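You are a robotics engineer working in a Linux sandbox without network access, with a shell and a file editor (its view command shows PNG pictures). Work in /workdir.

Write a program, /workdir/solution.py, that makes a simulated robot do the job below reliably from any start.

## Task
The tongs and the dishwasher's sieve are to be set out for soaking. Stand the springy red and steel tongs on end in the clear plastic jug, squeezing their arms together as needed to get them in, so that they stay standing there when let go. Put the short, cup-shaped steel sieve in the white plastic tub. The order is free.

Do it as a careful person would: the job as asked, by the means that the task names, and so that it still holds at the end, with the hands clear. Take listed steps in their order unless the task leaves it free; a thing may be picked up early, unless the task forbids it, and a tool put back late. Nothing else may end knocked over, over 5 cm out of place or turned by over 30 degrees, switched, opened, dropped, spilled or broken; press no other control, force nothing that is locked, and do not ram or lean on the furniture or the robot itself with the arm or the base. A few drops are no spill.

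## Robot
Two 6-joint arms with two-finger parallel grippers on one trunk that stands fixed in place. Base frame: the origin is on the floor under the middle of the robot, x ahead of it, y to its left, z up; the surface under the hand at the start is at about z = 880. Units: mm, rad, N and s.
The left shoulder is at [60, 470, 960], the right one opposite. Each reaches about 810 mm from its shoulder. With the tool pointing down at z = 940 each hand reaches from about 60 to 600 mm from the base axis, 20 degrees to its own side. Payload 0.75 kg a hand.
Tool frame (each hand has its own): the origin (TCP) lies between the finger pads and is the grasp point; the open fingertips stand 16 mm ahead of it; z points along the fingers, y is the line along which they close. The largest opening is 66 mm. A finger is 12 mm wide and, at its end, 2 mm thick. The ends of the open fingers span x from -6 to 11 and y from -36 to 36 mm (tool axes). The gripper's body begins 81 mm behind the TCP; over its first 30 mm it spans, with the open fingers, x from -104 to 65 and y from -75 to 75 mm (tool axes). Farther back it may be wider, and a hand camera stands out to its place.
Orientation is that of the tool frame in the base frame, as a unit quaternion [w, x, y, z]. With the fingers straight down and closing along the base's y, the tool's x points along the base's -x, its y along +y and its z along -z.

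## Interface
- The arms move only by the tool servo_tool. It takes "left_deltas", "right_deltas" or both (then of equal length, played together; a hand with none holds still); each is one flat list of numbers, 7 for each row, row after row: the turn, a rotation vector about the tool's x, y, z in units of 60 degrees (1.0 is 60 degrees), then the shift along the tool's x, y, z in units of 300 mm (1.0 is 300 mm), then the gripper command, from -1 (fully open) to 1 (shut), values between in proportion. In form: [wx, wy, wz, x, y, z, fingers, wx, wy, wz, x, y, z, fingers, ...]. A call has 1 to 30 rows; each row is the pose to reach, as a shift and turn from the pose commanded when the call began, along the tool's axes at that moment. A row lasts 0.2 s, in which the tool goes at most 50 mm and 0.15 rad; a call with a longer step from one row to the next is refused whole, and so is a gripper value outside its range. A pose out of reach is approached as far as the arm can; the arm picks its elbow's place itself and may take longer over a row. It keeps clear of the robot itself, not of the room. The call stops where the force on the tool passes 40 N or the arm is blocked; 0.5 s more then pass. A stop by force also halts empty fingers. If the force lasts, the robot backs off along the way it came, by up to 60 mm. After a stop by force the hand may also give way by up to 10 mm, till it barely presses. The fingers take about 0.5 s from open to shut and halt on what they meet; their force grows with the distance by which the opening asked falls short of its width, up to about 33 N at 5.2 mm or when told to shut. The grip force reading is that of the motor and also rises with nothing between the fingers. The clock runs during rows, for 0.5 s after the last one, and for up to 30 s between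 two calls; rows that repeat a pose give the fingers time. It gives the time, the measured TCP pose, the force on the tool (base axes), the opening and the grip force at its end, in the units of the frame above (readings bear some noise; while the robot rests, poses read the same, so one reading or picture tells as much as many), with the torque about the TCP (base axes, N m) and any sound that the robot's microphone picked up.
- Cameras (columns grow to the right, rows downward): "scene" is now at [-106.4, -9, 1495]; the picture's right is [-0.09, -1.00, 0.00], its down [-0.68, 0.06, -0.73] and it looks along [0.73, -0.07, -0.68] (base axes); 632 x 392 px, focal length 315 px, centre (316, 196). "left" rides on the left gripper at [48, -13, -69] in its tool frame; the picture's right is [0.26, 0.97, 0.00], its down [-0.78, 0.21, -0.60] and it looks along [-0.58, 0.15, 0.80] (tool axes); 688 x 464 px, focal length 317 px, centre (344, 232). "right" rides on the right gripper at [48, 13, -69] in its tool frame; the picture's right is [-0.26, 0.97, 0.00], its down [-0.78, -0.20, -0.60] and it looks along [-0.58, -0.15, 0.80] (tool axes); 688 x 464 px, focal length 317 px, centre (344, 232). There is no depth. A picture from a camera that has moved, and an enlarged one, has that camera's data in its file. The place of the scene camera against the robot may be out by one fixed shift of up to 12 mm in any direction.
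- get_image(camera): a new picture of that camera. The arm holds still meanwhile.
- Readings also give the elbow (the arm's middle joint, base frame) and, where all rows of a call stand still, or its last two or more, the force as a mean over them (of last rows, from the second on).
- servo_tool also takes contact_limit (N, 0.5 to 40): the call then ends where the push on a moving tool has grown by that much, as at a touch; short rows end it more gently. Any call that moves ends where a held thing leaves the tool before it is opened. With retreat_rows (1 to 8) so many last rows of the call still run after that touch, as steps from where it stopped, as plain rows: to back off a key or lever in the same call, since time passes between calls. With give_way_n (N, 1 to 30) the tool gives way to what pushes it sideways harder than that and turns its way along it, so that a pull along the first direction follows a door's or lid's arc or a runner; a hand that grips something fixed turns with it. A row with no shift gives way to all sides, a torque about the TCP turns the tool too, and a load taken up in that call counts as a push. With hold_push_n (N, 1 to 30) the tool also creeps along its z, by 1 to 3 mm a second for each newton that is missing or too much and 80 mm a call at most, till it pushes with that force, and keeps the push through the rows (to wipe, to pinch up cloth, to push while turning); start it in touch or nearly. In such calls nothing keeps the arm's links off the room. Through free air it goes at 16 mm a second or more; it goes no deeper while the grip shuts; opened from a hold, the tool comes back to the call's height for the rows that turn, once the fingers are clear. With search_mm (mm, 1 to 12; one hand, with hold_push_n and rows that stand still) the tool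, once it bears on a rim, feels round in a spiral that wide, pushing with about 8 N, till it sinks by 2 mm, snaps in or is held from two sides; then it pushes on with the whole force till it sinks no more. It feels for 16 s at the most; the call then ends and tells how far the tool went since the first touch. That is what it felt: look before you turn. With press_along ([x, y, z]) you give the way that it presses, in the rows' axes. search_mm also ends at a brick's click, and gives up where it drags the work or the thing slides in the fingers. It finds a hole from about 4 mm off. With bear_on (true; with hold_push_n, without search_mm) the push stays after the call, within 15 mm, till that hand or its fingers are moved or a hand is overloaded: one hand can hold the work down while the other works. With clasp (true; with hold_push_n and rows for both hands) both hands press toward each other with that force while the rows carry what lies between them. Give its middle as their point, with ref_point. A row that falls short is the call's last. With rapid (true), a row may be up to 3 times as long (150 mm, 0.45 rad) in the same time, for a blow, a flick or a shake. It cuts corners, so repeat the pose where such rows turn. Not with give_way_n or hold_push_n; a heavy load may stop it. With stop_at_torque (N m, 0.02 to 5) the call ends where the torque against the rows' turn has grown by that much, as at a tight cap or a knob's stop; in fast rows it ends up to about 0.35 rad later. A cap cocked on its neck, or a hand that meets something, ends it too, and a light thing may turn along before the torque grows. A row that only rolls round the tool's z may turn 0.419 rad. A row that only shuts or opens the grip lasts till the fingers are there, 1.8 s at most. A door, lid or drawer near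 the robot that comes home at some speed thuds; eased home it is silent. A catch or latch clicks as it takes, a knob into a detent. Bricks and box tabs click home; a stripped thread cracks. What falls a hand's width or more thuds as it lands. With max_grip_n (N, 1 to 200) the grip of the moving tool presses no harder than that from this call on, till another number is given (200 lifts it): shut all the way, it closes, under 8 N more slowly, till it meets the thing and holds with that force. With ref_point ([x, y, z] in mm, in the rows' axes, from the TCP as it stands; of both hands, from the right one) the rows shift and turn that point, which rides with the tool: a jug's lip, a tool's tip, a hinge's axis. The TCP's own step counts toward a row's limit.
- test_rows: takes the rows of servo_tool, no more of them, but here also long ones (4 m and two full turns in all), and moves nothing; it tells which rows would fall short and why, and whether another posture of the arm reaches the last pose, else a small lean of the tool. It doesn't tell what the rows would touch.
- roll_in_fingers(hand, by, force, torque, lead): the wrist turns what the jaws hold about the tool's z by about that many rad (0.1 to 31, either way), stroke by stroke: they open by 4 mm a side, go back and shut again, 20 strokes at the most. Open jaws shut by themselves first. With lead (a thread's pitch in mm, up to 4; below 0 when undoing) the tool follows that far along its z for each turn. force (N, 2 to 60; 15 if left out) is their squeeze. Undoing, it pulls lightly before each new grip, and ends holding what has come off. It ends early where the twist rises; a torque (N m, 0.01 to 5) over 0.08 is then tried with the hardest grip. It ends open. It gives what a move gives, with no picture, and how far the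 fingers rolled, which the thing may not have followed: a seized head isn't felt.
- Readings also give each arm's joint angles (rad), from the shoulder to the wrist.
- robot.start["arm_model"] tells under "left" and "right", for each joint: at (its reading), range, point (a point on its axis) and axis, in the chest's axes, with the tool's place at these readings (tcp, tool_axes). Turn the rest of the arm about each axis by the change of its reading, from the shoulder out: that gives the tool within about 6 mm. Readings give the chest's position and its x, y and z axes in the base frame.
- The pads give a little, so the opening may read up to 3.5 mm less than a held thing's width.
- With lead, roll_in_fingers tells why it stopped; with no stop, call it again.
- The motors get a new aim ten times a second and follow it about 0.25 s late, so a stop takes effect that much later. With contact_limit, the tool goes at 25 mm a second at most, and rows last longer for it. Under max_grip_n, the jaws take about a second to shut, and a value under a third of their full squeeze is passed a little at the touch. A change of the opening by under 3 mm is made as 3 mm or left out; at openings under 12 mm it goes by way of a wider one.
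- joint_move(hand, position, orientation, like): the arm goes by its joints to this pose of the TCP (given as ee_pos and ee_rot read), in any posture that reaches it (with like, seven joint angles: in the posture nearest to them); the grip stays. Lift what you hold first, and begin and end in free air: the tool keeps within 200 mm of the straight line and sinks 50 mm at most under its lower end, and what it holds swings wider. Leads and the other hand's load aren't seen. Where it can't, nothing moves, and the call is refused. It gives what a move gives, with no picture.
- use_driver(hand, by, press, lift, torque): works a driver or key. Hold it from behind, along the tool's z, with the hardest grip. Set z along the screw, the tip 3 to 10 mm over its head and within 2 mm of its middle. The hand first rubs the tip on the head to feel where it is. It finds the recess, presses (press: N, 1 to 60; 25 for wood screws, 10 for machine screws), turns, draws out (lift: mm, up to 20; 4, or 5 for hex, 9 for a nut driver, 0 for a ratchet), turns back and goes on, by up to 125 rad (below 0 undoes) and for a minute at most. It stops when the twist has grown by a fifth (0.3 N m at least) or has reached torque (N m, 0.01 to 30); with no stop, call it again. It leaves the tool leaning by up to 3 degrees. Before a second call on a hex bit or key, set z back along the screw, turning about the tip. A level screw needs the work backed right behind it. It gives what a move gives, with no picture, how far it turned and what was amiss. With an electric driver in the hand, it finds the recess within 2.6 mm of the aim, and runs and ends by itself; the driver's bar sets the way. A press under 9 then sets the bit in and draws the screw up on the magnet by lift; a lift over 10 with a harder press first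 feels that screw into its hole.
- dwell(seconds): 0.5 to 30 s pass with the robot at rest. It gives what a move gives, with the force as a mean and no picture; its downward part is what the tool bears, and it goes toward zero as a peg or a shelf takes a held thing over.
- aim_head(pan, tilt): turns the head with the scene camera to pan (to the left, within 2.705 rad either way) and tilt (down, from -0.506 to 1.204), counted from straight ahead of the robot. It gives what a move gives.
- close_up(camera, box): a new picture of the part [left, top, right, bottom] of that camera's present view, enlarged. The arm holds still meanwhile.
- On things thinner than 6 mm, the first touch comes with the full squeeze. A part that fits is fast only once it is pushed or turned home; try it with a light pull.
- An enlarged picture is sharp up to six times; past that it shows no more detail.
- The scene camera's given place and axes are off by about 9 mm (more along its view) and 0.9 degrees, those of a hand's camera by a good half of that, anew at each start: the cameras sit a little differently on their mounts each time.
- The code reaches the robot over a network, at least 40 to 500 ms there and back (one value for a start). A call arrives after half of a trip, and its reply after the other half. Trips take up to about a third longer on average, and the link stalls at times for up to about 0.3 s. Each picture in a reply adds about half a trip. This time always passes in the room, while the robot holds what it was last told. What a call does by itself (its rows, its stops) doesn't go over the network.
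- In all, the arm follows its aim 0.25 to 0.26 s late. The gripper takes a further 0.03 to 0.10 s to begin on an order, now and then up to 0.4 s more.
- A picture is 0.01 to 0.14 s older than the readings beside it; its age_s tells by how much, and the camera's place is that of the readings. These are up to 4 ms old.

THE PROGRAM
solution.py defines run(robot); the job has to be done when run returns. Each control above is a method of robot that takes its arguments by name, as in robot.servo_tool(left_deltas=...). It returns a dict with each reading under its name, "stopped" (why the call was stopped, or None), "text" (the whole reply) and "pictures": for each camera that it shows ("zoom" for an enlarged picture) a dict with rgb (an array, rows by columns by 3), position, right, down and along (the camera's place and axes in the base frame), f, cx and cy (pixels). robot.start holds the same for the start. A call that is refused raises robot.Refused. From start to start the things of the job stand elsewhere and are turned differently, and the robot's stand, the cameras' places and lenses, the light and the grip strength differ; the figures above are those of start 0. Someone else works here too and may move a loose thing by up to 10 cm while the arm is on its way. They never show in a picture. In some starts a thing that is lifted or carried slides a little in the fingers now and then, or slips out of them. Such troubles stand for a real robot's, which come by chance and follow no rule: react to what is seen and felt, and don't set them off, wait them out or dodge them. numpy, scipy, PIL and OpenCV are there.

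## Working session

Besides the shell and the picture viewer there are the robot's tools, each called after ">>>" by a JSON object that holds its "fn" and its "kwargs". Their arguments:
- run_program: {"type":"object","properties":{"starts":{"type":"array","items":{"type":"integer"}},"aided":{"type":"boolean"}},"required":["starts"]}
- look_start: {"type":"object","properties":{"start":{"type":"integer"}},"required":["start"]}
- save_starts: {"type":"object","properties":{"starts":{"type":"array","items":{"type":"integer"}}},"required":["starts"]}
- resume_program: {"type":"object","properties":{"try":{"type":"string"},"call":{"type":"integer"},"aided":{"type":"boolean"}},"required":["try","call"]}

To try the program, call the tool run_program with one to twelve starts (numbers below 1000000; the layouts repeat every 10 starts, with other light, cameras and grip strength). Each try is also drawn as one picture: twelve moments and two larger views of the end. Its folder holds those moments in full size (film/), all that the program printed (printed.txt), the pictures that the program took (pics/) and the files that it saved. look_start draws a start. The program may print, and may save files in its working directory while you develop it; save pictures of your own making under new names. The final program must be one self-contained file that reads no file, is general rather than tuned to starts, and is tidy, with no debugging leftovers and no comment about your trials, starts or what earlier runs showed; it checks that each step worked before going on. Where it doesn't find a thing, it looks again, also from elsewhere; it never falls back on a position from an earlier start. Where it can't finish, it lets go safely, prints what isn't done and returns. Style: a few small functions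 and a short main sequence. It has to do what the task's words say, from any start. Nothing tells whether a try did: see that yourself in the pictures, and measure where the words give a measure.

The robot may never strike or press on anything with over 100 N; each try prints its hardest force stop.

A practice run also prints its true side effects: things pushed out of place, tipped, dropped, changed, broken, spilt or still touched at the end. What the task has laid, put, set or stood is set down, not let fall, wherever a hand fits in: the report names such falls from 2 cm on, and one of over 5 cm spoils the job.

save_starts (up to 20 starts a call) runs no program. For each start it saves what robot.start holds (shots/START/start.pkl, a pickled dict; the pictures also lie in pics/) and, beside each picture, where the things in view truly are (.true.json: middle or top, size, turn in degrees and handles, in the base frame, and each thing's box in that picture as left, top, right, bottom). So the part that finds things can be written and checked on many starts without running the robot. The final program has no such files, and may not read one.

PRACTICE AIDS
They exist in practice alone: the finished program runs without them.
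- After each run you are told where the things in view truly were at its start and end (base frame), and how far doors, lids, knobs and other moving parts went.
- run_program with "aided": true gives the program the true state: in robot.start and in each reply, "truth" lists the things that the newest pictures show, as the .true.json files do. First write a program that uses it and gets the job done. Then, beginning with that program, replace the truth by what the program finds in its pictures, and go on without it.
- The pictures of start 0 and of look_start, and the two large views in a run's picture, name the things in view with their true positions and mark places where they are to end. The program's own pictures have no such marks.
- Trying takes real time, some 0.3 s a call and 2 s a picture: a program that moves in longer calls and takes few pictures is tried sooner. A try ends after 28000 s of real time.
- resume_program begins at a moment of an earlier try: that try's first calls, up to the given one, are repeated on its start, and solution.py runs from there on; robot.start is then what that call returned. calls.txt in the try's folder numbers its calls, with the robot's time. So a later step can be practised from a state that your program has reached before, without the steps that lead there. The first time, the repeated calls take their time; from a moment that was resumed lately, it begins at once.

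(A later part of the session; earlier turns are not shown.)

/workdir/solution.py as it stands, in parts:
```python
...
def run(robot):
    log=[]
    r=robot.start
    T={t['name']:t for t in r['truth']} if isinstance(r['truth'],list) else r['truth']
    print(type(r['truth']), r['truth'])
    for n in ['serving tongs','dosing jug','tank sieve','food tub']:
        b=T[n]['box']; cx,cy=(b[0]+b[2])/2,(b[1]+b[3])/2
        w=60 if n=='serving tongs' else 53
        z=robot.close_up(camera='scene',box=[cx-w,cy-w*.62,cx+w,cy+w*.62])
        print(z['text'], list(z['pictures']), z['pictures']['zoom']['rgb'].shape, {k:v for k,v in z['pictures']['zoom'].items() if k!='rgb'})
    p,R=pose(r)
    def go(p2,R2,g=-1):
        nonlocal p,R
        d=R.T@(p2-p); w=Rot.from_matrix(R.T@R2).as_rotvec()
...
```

>>> {"fn": "run_program", "kwargs": {"starts": [0], "aided": true}}

```text
start 0: the program crashed; ended at 0 s after 0 calls; force stops 0; side effects: none; picture: runs/002_start0/film.png
truly, at the start (base frame, mm): serving tongs middle [336.0, 150.0, 877.0], turned -90.0 degrees; dosing jug middle [654.0, 56.0, 938.0], turned -144.0 degrees; tank sieve middle [441.0, 100.0, 912.0], turned 70.0 degrees; food tub middle [719.0, 227.0, 900.0], turned 177.0 degrees; tongs' arm middle [370.0, 150.0, 876.0], turned to -0.0 degrees (shut 0.0, open 15.0); fork drawer middle [396.0, -557.0, 737.0], slid to 0.0 (shut 0.0, open 368.0)
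truly, at the end (base frame, mm): serving tongs middle [336.0, 150.0, 877.0], turned -90.0 degrees; dosing jug middle [654.0, 56.0, 938.0], turned -144.0 degrees; tank sieve middle [441.0, 100.0, 912.0], turned 70.0 degrees; food tub middle [719.0, 227.0, 900.0], turned 177.0 degrees; tongs' arm middle [370.0, 150.0, 876.0], turned to -0.0 degrees (shut 0.0, open 15.0); fork drawer middle [396.0, -557.0, 737.0], slid to 0.0 (shut 0.0, open 368.0)
truly, parts that move: tongs' arm turns from 0 (shut) to 15 (open) degrees: -0 at the start, -0 to -0 on the way, -0 at the end; fork drawer slides from 0 (shut) to 368 (open) mm: 0 at the start, 0 to 0 on the way, 0 at the end
<class 'list'> [{'name': 'serving tongs', 'centre': [336.0, 150.0, 877.0], 'size': [245.0, 43.0, 18.0], 'yaw': -90.0, 'tilt': 1, 'foot_top_z': [867.0, 887.0]}, {'name': 'dosing jug', 'centre': [654.0, 56.0, 938.0], 'size': [148.0, 110.0, 140.0], 'yaw': -144.0, 'tilt': 0, 'foot_top_z': [868.0, 1008.0]}, {'name': 'tank sieve', 'centre': [441.0, 100.0, 912.0], 'size': [83.0, 80.0, 89.0], 'yaw': 70.0, 'tilt': 0, 'foot_top_z': [868.0, 957.0], 'handles': [[441.0, 100.0, 953.0]]}, {'name': 'food tub', 'centre': [719.0, 227.0, 900.0], 'size': [156.0, 142.0, 65.0], 'yaw': 177.0, 'tilt': 0, 'foot_top_z': [868.0, 933.0]}, {'name': "tongs' arm", 'centre': [370.0, 150.0, 876.0], 'moves': 'turns', 'axis': [-0.01, 0.0, -1.0], 'pivot': [350.0, 265.0, 876.0], 'now': -0.0, 'shut_open': [0.0, 15.0]}, {'name': 'fork drawer', 'centre': [396.0, -557.0, 737.0], 'handles': [[197.0, -557.0, 758.0]], 'moves': 'slides', 'axis': [-1.0, 0.0, 0.0], 'now': 0.0, 'shut_open': [0.0, 368.0]}]
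Traceback (most recent call last):
  File "solution.py", line 11, in run
    b=T[n]['box']; cx,cy=(b[0]+b[2])/2,(b[1]+b[3])/2
      ~~~~^^^^^^^
KeyError: 'box'
```

```bash
cd /workdir; python3 - <<'EOF'
s=open('solution.py').read()
s=s.replace("b=T[n]['box']; cx,cy=(b[0]+b[2])/2,(b[1]+b[3])/2","c=r['pictures']['scene']; d=np.array(T[n]['centre'])-c['position']; cx=float(c['cx']+c['f']*(d@c['right'])/(d@c['along'])); cy=float(c['cy']+c['f']*(d@c['down'])/(d@c['along']))")
s=s.replace("    print(type(r['truth']), r['truth'])\n","")
open('solution.py','w').write(s)
EOF
```

```text
(no output)
```

>>> {"fn": "run_program", "kwargs": {"starts": [0], "aided": true}}

```text
start 0: the program ran to its end; ended at 20 s after 19 calls; force stops 0; side effects: none; picture: runs/003_start0/film.png
truly, at the start (base frame, mm): serving tongs middle [336.0, 150.0, 877.0], turned -90.0 degrees; dosing jug middle [654.0, 56.0, 938.0], turned -144.0 degrees; tank sieve middle [441.0, 100.0, 912.0], turned 70.0 degrees; food tub middle [719.0, 227.0, 900.0], turned 177.0 degrees; tongs' arm middle [370.0, 150.0, 876.0], turned to -0.0 degrees (shut 0.0, open 15.0); fork drawer middle [396.0, -557.0, 737.0], slid to 0.0 (shut 0.0, open 368.0)
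truly, at the end (base frame, mm): serving tongs middle [336.0, 150.0, 877.0], turned -90.0 degrees; dosing jug middle [654.0, 56.0, 938.0], turned -144.0 degrees; tank sieve middle [441.0, 100.0, 912.0], turned 70.0 degrees; food tub middle [719.0, 227.0, 900.0], turned 177.0 degrees; tongs' arm middle [370.0, 150.0, 876.0], turned to -0.0 degrees (shut 0.0, open 15.0); spray gun middle [745.0, 497.0, 1162.0], turned to 0.0 degrees (shut -35.0, open 35.0); spray gun trigger middle [745.0, 527.0, 1181.0], turned to -0.0 degrees (shut 0.0, open 7.0); big sponge middle [887.0, 317.0, 917.0]; fork drawer middle [396.0, -557.0, 737.0], slid to 0.0 (shut 0.0, open 368.0)
truly, parts that move: tongs' arm turns from 0 (shut) to 15 (open) degrees: -0 at the start, -0 to -0 on the way, -0 at the end; fork drawer slides from 0 (shut) to 368 (open) mm: 0 at the start, 0 to 0 on the way, 0 at the end; spray gun turns from -35 (shut) to 35 (open) degrees: 0 at the start, 0 to 0 on the way, 0 at the end; spray gun trigger turns from 0 (shut) to 7 (open) degrees: -0 at the start, -0 to -0 on the way, -0 at the end
eft_grip_force: 0.1
left_joint angles: [0.538, 0.539, 0.0, 0.675, -0.007, 1.145, -2.944]
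left_elbow: [235.9, 365.0, 1187.0]
right_ee_pos: [300.5, -469.7, 1158.2]
right_ee_rot: [-0.004, 0.0, 1.0, 0.001]
right_force: [0.1, -0.1, -0.1]
right_ft_torque: [0.01, -0.09, 0.04]
right_width: 65.9
right_grip_force: 0.0
right_joint angles: [0.0, -0.335, 0.0, 1.583, 0.002, 1.902, 0.002]
right_elbow: [17.9, -469.9, 1263.0]
left joints allow a turn about the tool's z of: [0.0, -5.934]
chest position: [0.2, -0.0, 960.0]
chest axes: [[1.0, 0.0, 0.0], [0.0, 1.0, 0.0], [0.0, 0.0, 1.0]]
head pan, tilt: [-0.089, 0.75]
cmd [ 600.  150. 1150.] err [-0.6  0.5  0. ] [ 0.07675604  0.31271128 -0.08194184] [] 18.3
time: 18.3
left_ee_pos: [599.4, 150.5, 1150.0]
left_ee_rot: [0.131, 0.911, -0.161, 0.357]
left_force: [-13.1, 7.8, -6.2]
left_mean force: [-16.23, 9.49, -8.52]
left_ft_torque: [0.08, 0.02, 0.02]
left_width: 0.0
left_grip_force: 25.5
left_joint angles: [0.538, 0.541, 0.0, 0.672, -0.007, 1.148, -2.955]
left_elbow: [235.9, 365.0, 1187.0]
right_ee_pos: [300.5, -469.7, 1158.2]
right_ee_rot: [-0.004, 0.0, 1.0, 0.001]
right_force: [-0.3, 0.2, -0.7]
right_mean force: [-0.45, 0.1, -0.51]
right_ft_torque: [0.04, -0.1, 0.01]
right_width: 65.9
right_grip_force: 0.0
right_joint angles: [0.0, -0.335, 0.0, 1.583, 0.002, 1.902, 0.002]
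right_elbow: [17.9, -469.9, 1263.0]
left joints allow a turn about the tool's z of: [0.0, -5.934]
chest position: [0.2, -0.0, 960.0]
chest axes: [[1.0, 0.0, 0.0], [0.0, 1.0, 0.0], [0.0, 0.0, 1.0]]
head pan, tilt: [-0.089, 0.75]
cmd [ 600.  150. 1150.] err [-0.6  0.6  0. ] [ 0.07675604  0.31271128 -0.08194184] [] 19.2
time: 19.2
left_ee_pos: [599.4, 150.6, 1150.0]
left_ee_rot: [0.131, 0.911, -0.161, 0.357]
left_force: [-12.4, 5.8, -5.0]
left_mean force: [-12.19, 6.47, -5.38]
left_ft_torque: [0.09, 0.04, 0.03]
left_width: 0.0
left_grip_force: 25.7
left_joint angles: [0.538, 0.541, 0.0, 0.672, -0.007, 1.148, -2.955]
left_elbow: [237.1, 365.1, 1186.9]
right_ee_pos: [300.5, -469.7, 1158.2]
right_ee_rot: [-0.004, 0.0, 1.0, 0.001]
right_force: [-0.9, 0.3, -1.5]
right_mean force: [-0.21, -0.24, -0.38]
right_ft_torque: [0.04, -0.07, 0.01]
right_width: 65.9
right_grip_force: 0.0
right_joint angles: [0.0, -0.335, 0.0, 1.583, 0.002, 1.902, 0.002]
right_elbow: [17.9, -469.9, 1263.0]
left joints allow a turn about the tool's z of: [0.0, -5.934]
chest position: [0.2, -0.0, 960.0]
chest axes: [[1.0, 0.0, 0.0], [0.0, 1.0, 0.0], [0.0, 0.0, 1.0]]
head pan, tilt: [-0.089, 0.75]
```

```bash
cd /workdir; ls runs/003_start0 runs/003_start0/pics runs/003_start0/film; cat runs/003_start0/calls.txt | cut -c1-200; grep -E "^cmd|left_joint|left_force|zoom" runs/003_start0/printed.txt | cut -c1-400; cat runs/003_start0/pics/001*json
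```

```text
runs/003_start0:
calls.txt
film
film.png
pics
printed.txt
solution.py

runs/003_start0/film:
00_0s.png
01_0s.png
02_6s.png
03_6s.png
04_6s.png
05_17s.png
06_17s.png
07_19s.png
08_19s.png
09_19s.png
10_20s.png
11_20s.png

runs/003_start0/pics:
000_left.json
000_left.png
000_right.json
000_right.png
000_scene.json
000_scene.png
001_zoom.json
001_zoom.png
002_zoom.json
002_zoom.png
003_zoom.json
003_zoom.png
004_zoom.json
004_zoom.png
006_left.json
006_left.png
008_left.json
008_left.png
011_left.json
011_left.png
014_left.json
014_left.png
017_left.json
017_left.png
020_left.json
020_left.png
021_scene.json
021_scene.png
1 0.1 s close_up
2 0.3 s close_up
3 0.4 s close_up
4 0.5 s close_up
5 2.4 s servo_tool
6 2.5 s get_image
7 4.0 s servo_tool
8 4.1 s get_image
9 6.4 s servo_tool
10 6.5 s get_image
11 8.7 s servo_tool
12 11.2 s servo_tool
13 11.3 s get_image
14 17.0 s servo_tool
15 17.1 s get_image
16 18.3 s servo_tool
17 19.2 s servo_tool
18 19.3 s get_image
19 19.4 s get_image
5.27 times; it has an f, cx and cy of its own ['zoom'] (392, 632, 3) {'position': array([-106.4,   -9. , 1495. ]), 'right': array([-0.0896, -0.996 ,  0.    ]), 'down': array([-0.6792,  0.0611, -0.7314]), 'along': array([ 0.7285, -0.0655, -0.6819]), 'f': 1658.9, 'cx': 764.2, 'cy': -169.0, 'age_s': 0.033}
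5.96 times; it has an f, cx and cy of its own ['zoom'] (392, 632, 3) {'position': array([-106.4,   -9. , 1495. ]), 'right': array([-0.0896, -0.996 ,  0.    ]), 'down': array([-0.6792,  0.0611, -0.7314]), 'along': array([ 0.7285, -0.0655, -0.6819]), 'f': 1878.0, 'cx': 584.3, 'cy': 408.6, 'age_s': 0.017}
5.96 times; it has an f, cx and cy of its own ['zoom'] (392, 632, 3) {'position': array([-106.4,   -9. , 1495. ]), 'right': array([-0.0896, -0.996 ,  0.    ]), 'down': array([-0.6792,  0.0611, -0.7314]), 'along': array([ 0.7285, -0.0655, -0.6819]), 'f': 1878.0, 'cx': 691.0, 'cy': 50.2, 'age_s': 0.033}
5.96 times; it has an f, cx and cy of its own ['zoom'] (392, 632, 3) {'position': array([-106.4,   -9. , 1495. ]), 'right': array([-0.0896, -0.996 ,  0.    ]), 'down': array([-0.6792,  0.0611, -0.7314]), 'along': array([ 0.7285, -0.0655, -0.6819]), 'f': 1878.0, 'cx': 901.5, 'cy': 406.2, 'age_s': 0.03}
cmd [ 400.  200. 1100.] err [-3.3  2.8  2.4] [0.18602872 0.17613369 0.3763756 ] [] 2.4
left_force: [-15.6, 10.6, -9.0]
left_joint angles: [0.67, 0.274, 0.0, 1.063, 0.0, 1.808, -0.021]
cmd [ 400.  150. 1020.] err [0.7 1.9 7.1] [-0.51920782 -0.42099029  0.22966717] [] 4.0
left_force: [1.4, -1.7, 6.2]
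left_joint angles: [0.75, 0.37, 0.0, 1.173, 0.0, 1.588, 0.056]
cmd [340. 200. 960.] err [ 1.4 -0.6 -8.5] [1.37757305 1.21550563 0.16206742] [] 6.4
left_force: [13.6, -12.8, 1.0]
left_joint angles: [0.768, 0.178, 0.0, 1.71, -0.003, 1.286, -0.799]
cmd [ 340.  200. 1100.] err [ 0.4 -1.  -8.1] [ 0.86199517  1.02790119 -0.4949804 ] [] 8.7
left_force: [-3.7, 3.9, -7.4]
left_joint angles: [0.768, 0.127, 0.0, 1.304, 0.0, 1.733, 0.061]
cmd [ 600.  150. 1100.] err [-5.6 -0.2 -2.3] [ 0.35092157  0.97186767 -0.21748242] [] 11.2
left_force: [-19.6, 11.9, -7.5]
left_joint angles: [0.543, 0.461, 0.0, 0.977, -0.01, 0.935, 0.019]
cmd [ 600.  150. 1150.] err [-0.6  0.4  0.1] [-0.44212381  0.44300275  0.31577413] [] 17.0
left_force: [-23.4, 14.5, -15.2]
left_joint angles: [0.538, 0.539, 0.0, 0.675, -0.007, 1.145, -2.944]
cmd [ 600.  150. 1150.] err [-0.6  0.5  0. ] [ 0.07675604  0.31271128 -0.08194184] [] 18.3
left_force: [-13.1, 7.8, -6.2]
left_joint angles: [0.538, 0.541, 0.0, 0.672, -0.007, 1.148, -2.955]
cmd [ 600.  150. 1150.] err [-0.6  0.6  0. ] [ 0.07675604  0.31271128 -0.08194184] [] 19.2
left_force: [-12.4, 5.8, -5.0]
left_joint angles: [0.538, 0.541, 0.0, 0.672, -0.007, 1.148, -2.955]
{"position": [-106.4, -9.0, 1495.0], "right": [-0.0896, -0.996, 0.0], "down": [-0.6792, 0.0611, -0.7314], "along": [0.7285, -0.0655, -0.6819], "f": 1658.9, "cx": 764.2, "cy": -169.0, "age_s": 0.033}
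```

View /workdir/runs/003_start0/film.png

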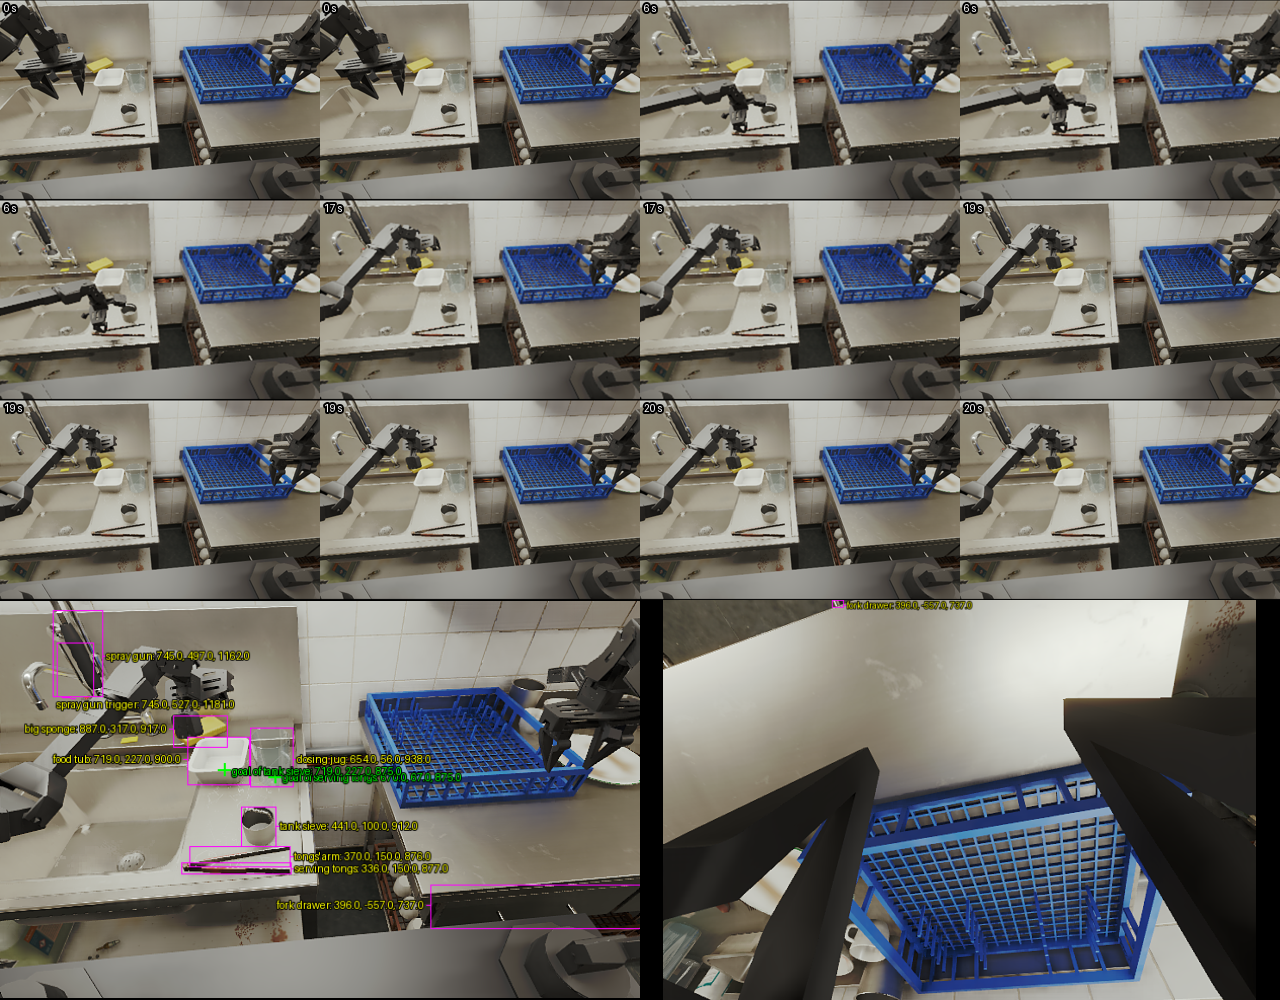

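```bash
cd /workdir; cat > dev/mont.py <<'EOF'
import sys,cv2,numpy as np
def mont(ims,cols,out,scale=1.0):
    h=max(i.shape[0] for i in ims); w=max(i.shape[1] for i in ims)
    ims=[np.pad(i,((0,h-i.shape[0]),(0,w-i.shape[1]),(0,0))) for i in ims]
    while len(ims)%cols: ims.append(ims[0]*0)
    m=np.vstack([np.hstack(ims[i:i+cols]) for i in range(0,len(ims),cols)])
    if scale!=1: m=cv2.resize(m,None,fx=scale,fy=scale,interpolation=cv2.INTER_AREA if scale<1 else cv2.INTER_CUBIC)
    cv2.imwrite(out,m)
if __name__=='__main__':
    out,cols,scale=sys.argv[1],int(sys.argv[2]),float(sys.argv[3])
    ims=[]
    for f in sys.argv[4:]:
        i=cv2.imread(f); cv2.putText(i,f.split('/')[1][:16]+' '+f.split('/')[-1][:-4],(3,14),0,.5,(0,0,255),1); ims.append(i)
    mont(ims,cols,out,scale)
EOF
python3 dev/mont.py dev/a.png 2 1 runs/003_start0/pics/00[1-4]_zoom.png; python3 dev/mont.py dev/b.png 2 1 runs/003_start0/pics/0{06,08,11,14,17,20}_left.png
```

```text
(no output)
```

View /workdir/dev/a.png

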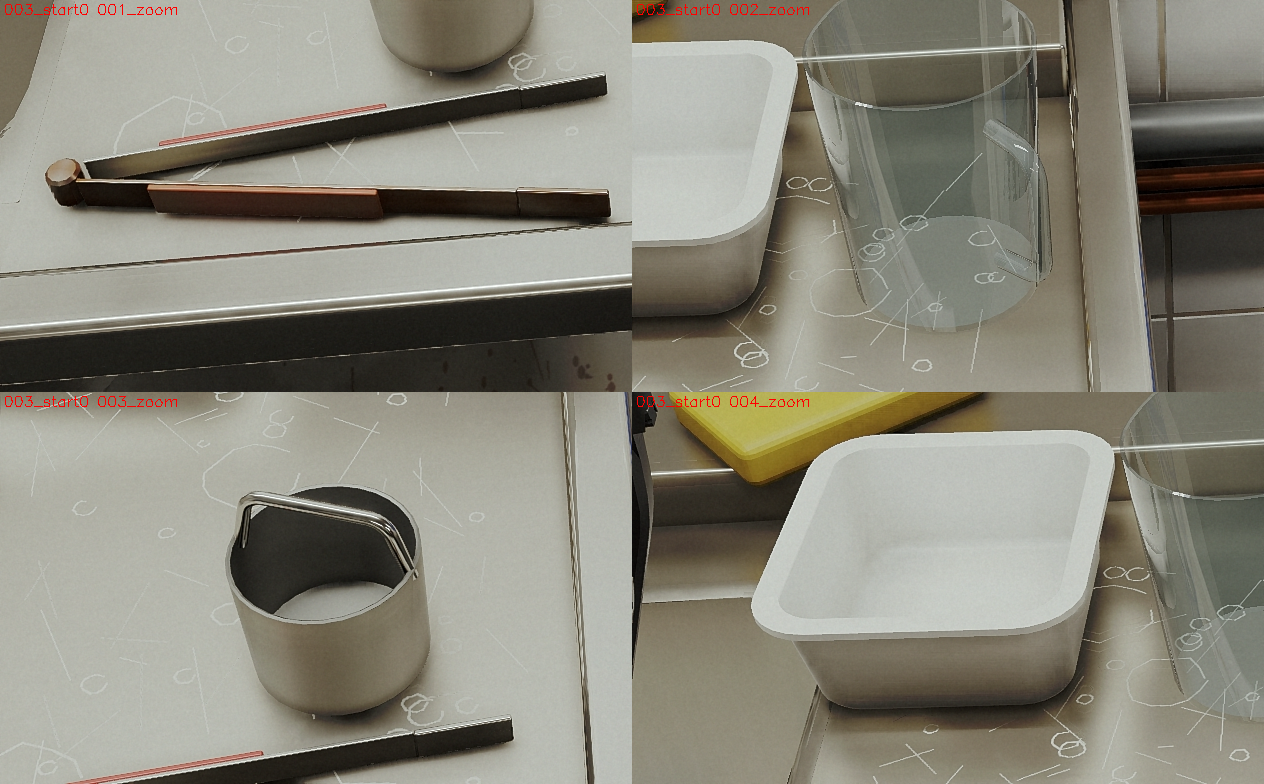

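View /workdir/dev/b.png

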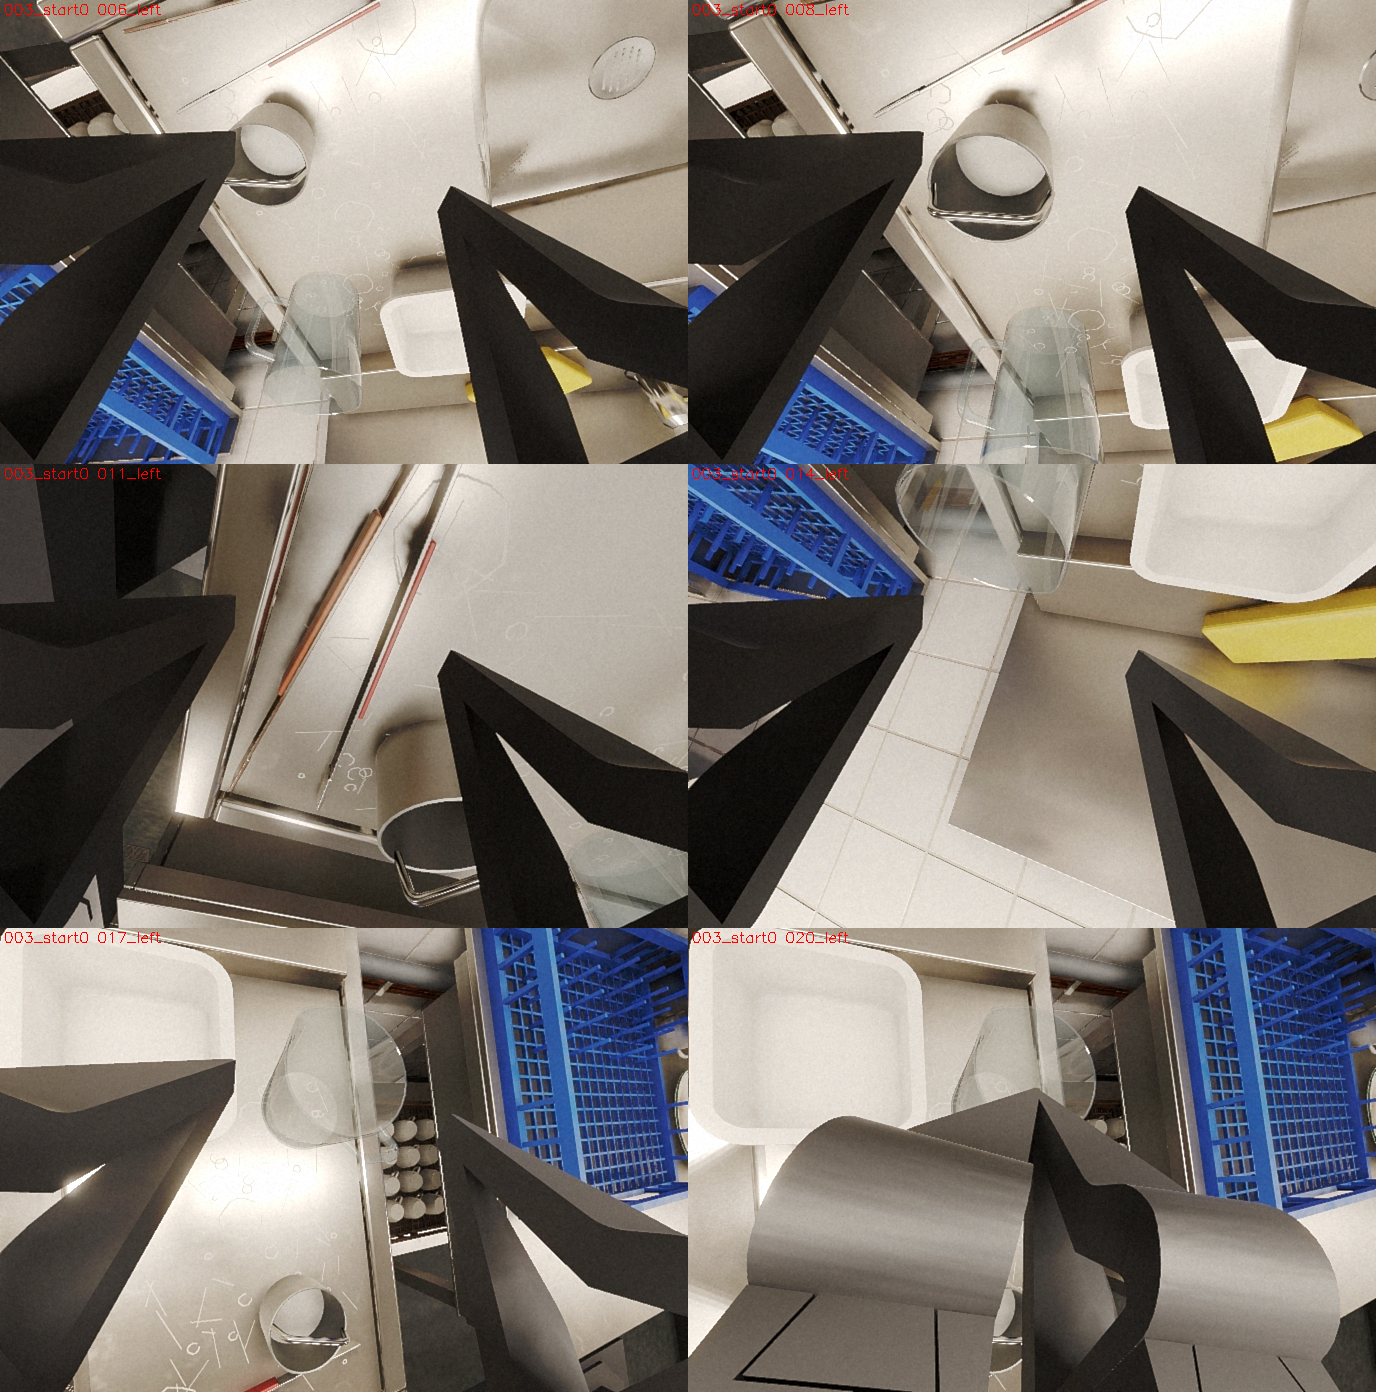

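```bash
cd /workdir; cat > dev/base.py <<'EOF'
import numpy as np, pickle, cv2
from scipy.spatial.transform import Rotation as Rot
SHOULDER=np.array([60.,470.,960.])
UP,FORE,HAND,BEND=np.hypot(300,60),300.,199.7,np.arctan2(60,300)
def Rz(a): c,s=np.cos(a),np.sin(a); return np.array([[c,-s,0],[s,c,0],[0,0,1.]])
def Ry(a): c,s=np.cos(a),np.sin(a); return np.array([[c,0,s],[0,1.,0],[-s,0,c]])
def fk(q):
    A=Rz(-q[0]); e=SHOULDER+A@Ry(q[1]+BEND)[:,2]*UP
    B=A@Ry(q[1]+q[2]); w=e+B[:,2]*FORE
    R=B@Rz(-q[3])@Ry(q[4])@Rz(-q[5])
    return w+R[:,2]*HAND,R
def ik(p,R,near):
    w=p-R[:,2]*HAND-SHOULDER
    d=np.linalg.norm(w)
    c=np.clip((d*d-UP**2-FORE**2)/(2*UP*FORE),-1,1); e=np.arccos(c)
    q0=-np.arctan2(w[1],w[0])
    q1=np.arctan2(np.hypot(w[0],w[1]),w[2])-np.arctan2(FORE*np.sin(e),UP+FORE*c)-BEND
    q2=e+BEND
    M=(Rz(-q0)@Ry(q1+q2)).T@R
    out=[]
    for s in (1,-1):
        q4=s*np.arccos(np.clip(M[2,2],-1,1)); q3=-np.arctan2(s*M[1,2],s*M[0,2]); q5=-np.arctan2(s*M[2,1],-s*M[2,0])
        out.append(np.array([q0,q1,q2,q3,q4,q5]))
    return min(out,key=lambda q:np.abs(q-near)[3:5].sum())
def pose(r,h='left'):
    q=r[h+'_ee_rot']; return np.array(r[h+'_ee_pos']), Rot.from_quat([q[1],q[2],q[3],q[0]]).as_matrix()
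def joints(r): return np.delete(r['left_joint angles'],2)
def tool(az,tilt,roll=0):
    return (Rot.from_euler('z',az,degrees=True)*Rot.from_euler('y',180-tilt,degrees=True)*Rot.from_euler('z',roll,degrees=True)).as_matrix()
class Arm:
    def __init__(s,robot):
        s.robot=robot; s.r=robot.start; s.p,s.R=pose(s.r); s.R=tool(0,0); s.log=[]; s.g=-1
    def go(s,p2,R2,g=None,speed=30,**kw):
        if g is not None: s.g=g
        p2=np.array(p2,float)
        d=s.R.T@(p2-s.p); w=Rot.from_matrix(s.R.T@R2).as_rotvec()
        n=int(max(np.linalg.norm(d)/speed,np.linalg.norm(w)/.12))+1
        rows=[]
        for i in range(1,n+1): rows+=list(w*i/n/(np.pi/3))+list(d*i/n/300)+[s.g]
        s.r=s.robot.servo_tool(left_deltas=[float(v) for v in rows],**kw)
        s.p,s.R=p2,R2
        s.log.append(dict(p=p2,R=R2,r={k:v for k,v in s.r.items() if k!='pictures'}))
        return s.r
def proj(c,P):
    d=np.asarray(P,float)-c['position']; z=d@c['along']
    return np.stack([c['cx']+c['f']*(d@c['right'])/z,c['cy']+c['f']*(d@c['down'])/z],-1)
def zoom(robot,cam,c,P,half):
    u,v=proj(c,P); H,W=c['rgb'].shape[:2]
    w=max(half*c['f']/((np.array(P)-c['position'])@c['along']),W/12); h=w*H/W
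    u=np.clip(u,w,W-w); v=np.clip(v,h,H-h)
    return robot.close_up(camera=cam,box=[float(x) for x in(u-w,v-h,u+w,v+h)])
EOF
python3 - <<'EOF'
import sys; sys.path.insert(0,'dev')
from base import *
for s in range(4):
    d=pickle.load(open(f'shots/{s}/start.pkl','rb'))
    p,R=fk(joints(d)); pm,Rm=pose(d)
    print(p-pm,Rot.from_matrix(R@Rm.T).as_rotvec(),ik(pm,Rm,joints(d))-joints(d))
    print(d['arm_model']['left']['axis'])
EOF
cat dev/base.py > solution.py; cat >> solution.py <<'EOF'
def run(robot):
    a=Arm(robot); rng=np.random.default_rng(0)
    a.go([400,200,1150],tool(-40,20))
    for i in range(14):
        a.go([rng.uniform(380,560),rng.uniform(100,300),rng.uniform(1080,1200)],tool(rng.uniform(-70,0),rng.uniform(20,60),rng.uniform(-60,60)))
        for k in range(2):
            a.go(a.p+rng.normal(size=3)*8,a.R)
    a.go([400,200,1100],tool(-40,10))
    for k in range(12): a.go(a.p+[0,0,3],a.R)
    for k in range(12): a.go(a.p-[0,0,3],a.R)
    c=robot.get_image(camera='scene')['pictures']['scene']
    for R in [tool(-90,0),tool(0,0),tool(-90,60,0),tool(-90,60,90)]:
        a.go([400,100,1100],R)
        zoom(robot,'scene',c,a.p-a.R[:,2]*90,220)
    pickle.dump(a.log,open('log.pkl','wb'))
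EOF
```

```text
[ 0.10467083 -0.29033948  0.34146927] [ 0.00032816  0.00153591 -0.00099605] [ 0.00023265 -0.00256672  0.00432226 -0.00104506 -0.00301247  0.0007625 ]
[[0.0, 0.0, -1.0], [0.753, 0.658, 0.0], [0.0, 0.0, 0.0], [0.753, 0.658, 0.0], [-0.5885, 0.6734, -0.4473], [0.7529, 0.6581, 0.0002], [0.0057, -0.0069, 1.0]]
[-0.0275505  -0.53971575  0.26979424] [-0.0008705   0.00013862 -0.00199684] [-0.00066385 -0.00186749  0.00363905 -0.00075992 -0.00120086  0.00096118]
[[0.0, 0.0, -1.0], [0.7588, 0.6514, 0.0], [0.0, 0.0, 0.0], [0.7588, 0.6514, 0.0], [-0.5678, 0.6614, -0.4901], [0.7587, 0.6514, 0.0001], [0.0062, -0.0073, 1.0]]
[ 0.1605896  -0.35481681  0.06729381] [ 0.00064331  0.00020785 -0.00089702] [-0.00053328 -0.00189425  0.00246514  0.00030245 -0.00119279  0.00049533]
[[0.0, 0.0, -1.0], [0.7523, 0.6588, 0.0], [0.0, 0.0, 0.0], [0.7523, 0.6588, 0.0], [-0.5906, 0.6745, -0.443], [0.753, 0.658, -0.002], [0.0081, -0.0061, 0.9999]]
[-0.03150938 -0.54272583 -0.36563075] [ 0.00183757 -0.00022714 -0.00200641] [-0.00131516 -0.00318753  0.00371898  0.00138742 -0.00200354  0.00148219]
[[0.0, 0.0, -1.0], [0.863, 0.5051, 0.0], [0.0, 0.0, 0.0], [0.863, 0.5051, 0.0], [-0.4145, 0.7081, -0.5717], [0.863, 0.5052, 0.0], [0.0054, -0.0092, 0.9999]]
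```

>>> {"fn": "run_program", "kwargs": {"starts": [0,1], "aided": true}}

```text
start 0: the program ran to its end; ended at 93 s after 77 calls; force stops 0; side effects: none; picture: runs/004_start0/film.png
truly, at the start (base frame, mm): serving tongs middle [336.0, 150.0, 877.0], turned -90.0 degrees; dosing jug middle [654.0, 56.0, 938.0], turned -144.0 degrees; tank sieve middle [441.0, 100.0, 912.0], turned 70.0 degrees; food tub middle [719.0, 227.0, 900.0], turned 177.0 degrees; tongs' arm middle [370.0, 150.0, 876.0], turned to -0.0 degrees (shut 0.0, open 15.0); fork drawer middle [396.0, -557.0, 737.0], slid to 0.0 (shut 0.0, open 368.0)
truly, at the end (base frame, mm): serving tongs middle [336.0, 150.0, 877.0], turned -90.0 degrees; dosing jug middle [654.0, 56.0, 938.0], turned -144.0 degrees; tank sieve middle [441.0, 100.0, 912.0], turned 70.0 degrees; food tub middle [719.0, 227.0, 900.0], turned 177.0 degrees; tongs' arm middle [370.0, 150.0, 876.0], turned to -0.0 degrees (shut 0.0, open 15.0); fork drawer middle [396.0, -557.0, 737.0], slid to 0.0 (shut 0.0, open 368.0)
truly, parts that move: tongs' arm turns from 0 (shut) to 15 (open) degrees: -0 at the start, -0 to -0 on the way, -0 at the end; fork drawer slides from 0 (shut) to 368 (open) mm: 0 at the start, 0 to 0 on the way, 0 at the end; spray gun turns from -35 (shut) to 35 (open) degrees: 0 at the start, 0 to 0 on the way, 0 at the end; swivel spout turns from -50 (shut) to 4 (open) degrees: 0 at the start, 0 to 0 on the way, 0 at the end

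start 1: the program ran to its end; ended at 129 s after 77 calls; force stops 0; side effects: none; picture: runs/004_start1/film.png
truly, at the start (base frame, mm): serving tongs middle [377.0, 37.0, 877.0], turned -95.0 degrees; dosing jug middle [543.0, -50.0, 938.0], turned -176.0 degrees; tank sieve middle [500.0, 91.0, 912.0], turned -107.0 degrees; food tub middle [704.0, 128.0, 900.0], turned 8.0 degrees; tongs' arm middle [411.0, 35.0, 876.0], turned to -0.0 degrees (shut 0.0, open 15.0)
truly, at the end (base frame, mm): serving tongs middle [377.0, 37.0, 877.0], turned -95.0 degrees; dosing jug middle [543.0, -50.0, 938.0], turned -176.0 degrees; tank sieve middle [500.0, 91.0, 912.0], turned -107.0 degrees; food tub middle [704.0, 128.0, 900.0], turned 8.0 degrees; tongs' arm middle [411.0, 35.0, 876.0], turned to -0.0 degrees (shut 0.0, open 15.0)
truly, parts that move: tongs' arm turns from 0 (shut) to 15 (open) degrees: -0 at the start, -0 to -0 on the way, -0 at the end; spray gun turns from -35 (shut) to 35 (open) degrees: 0 at the start, 0 to 0 on the way, 0 at the end; spray gun trigger turns from 0 (shut) to 7 (open) degrees: -0 at the start, -0 to -0 on the way, -0 at the end; swivel spout turns from -50 (shut) to 4 (open) degrees: 0 at the start, 0 to 0 on the way, 0 at the end
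```

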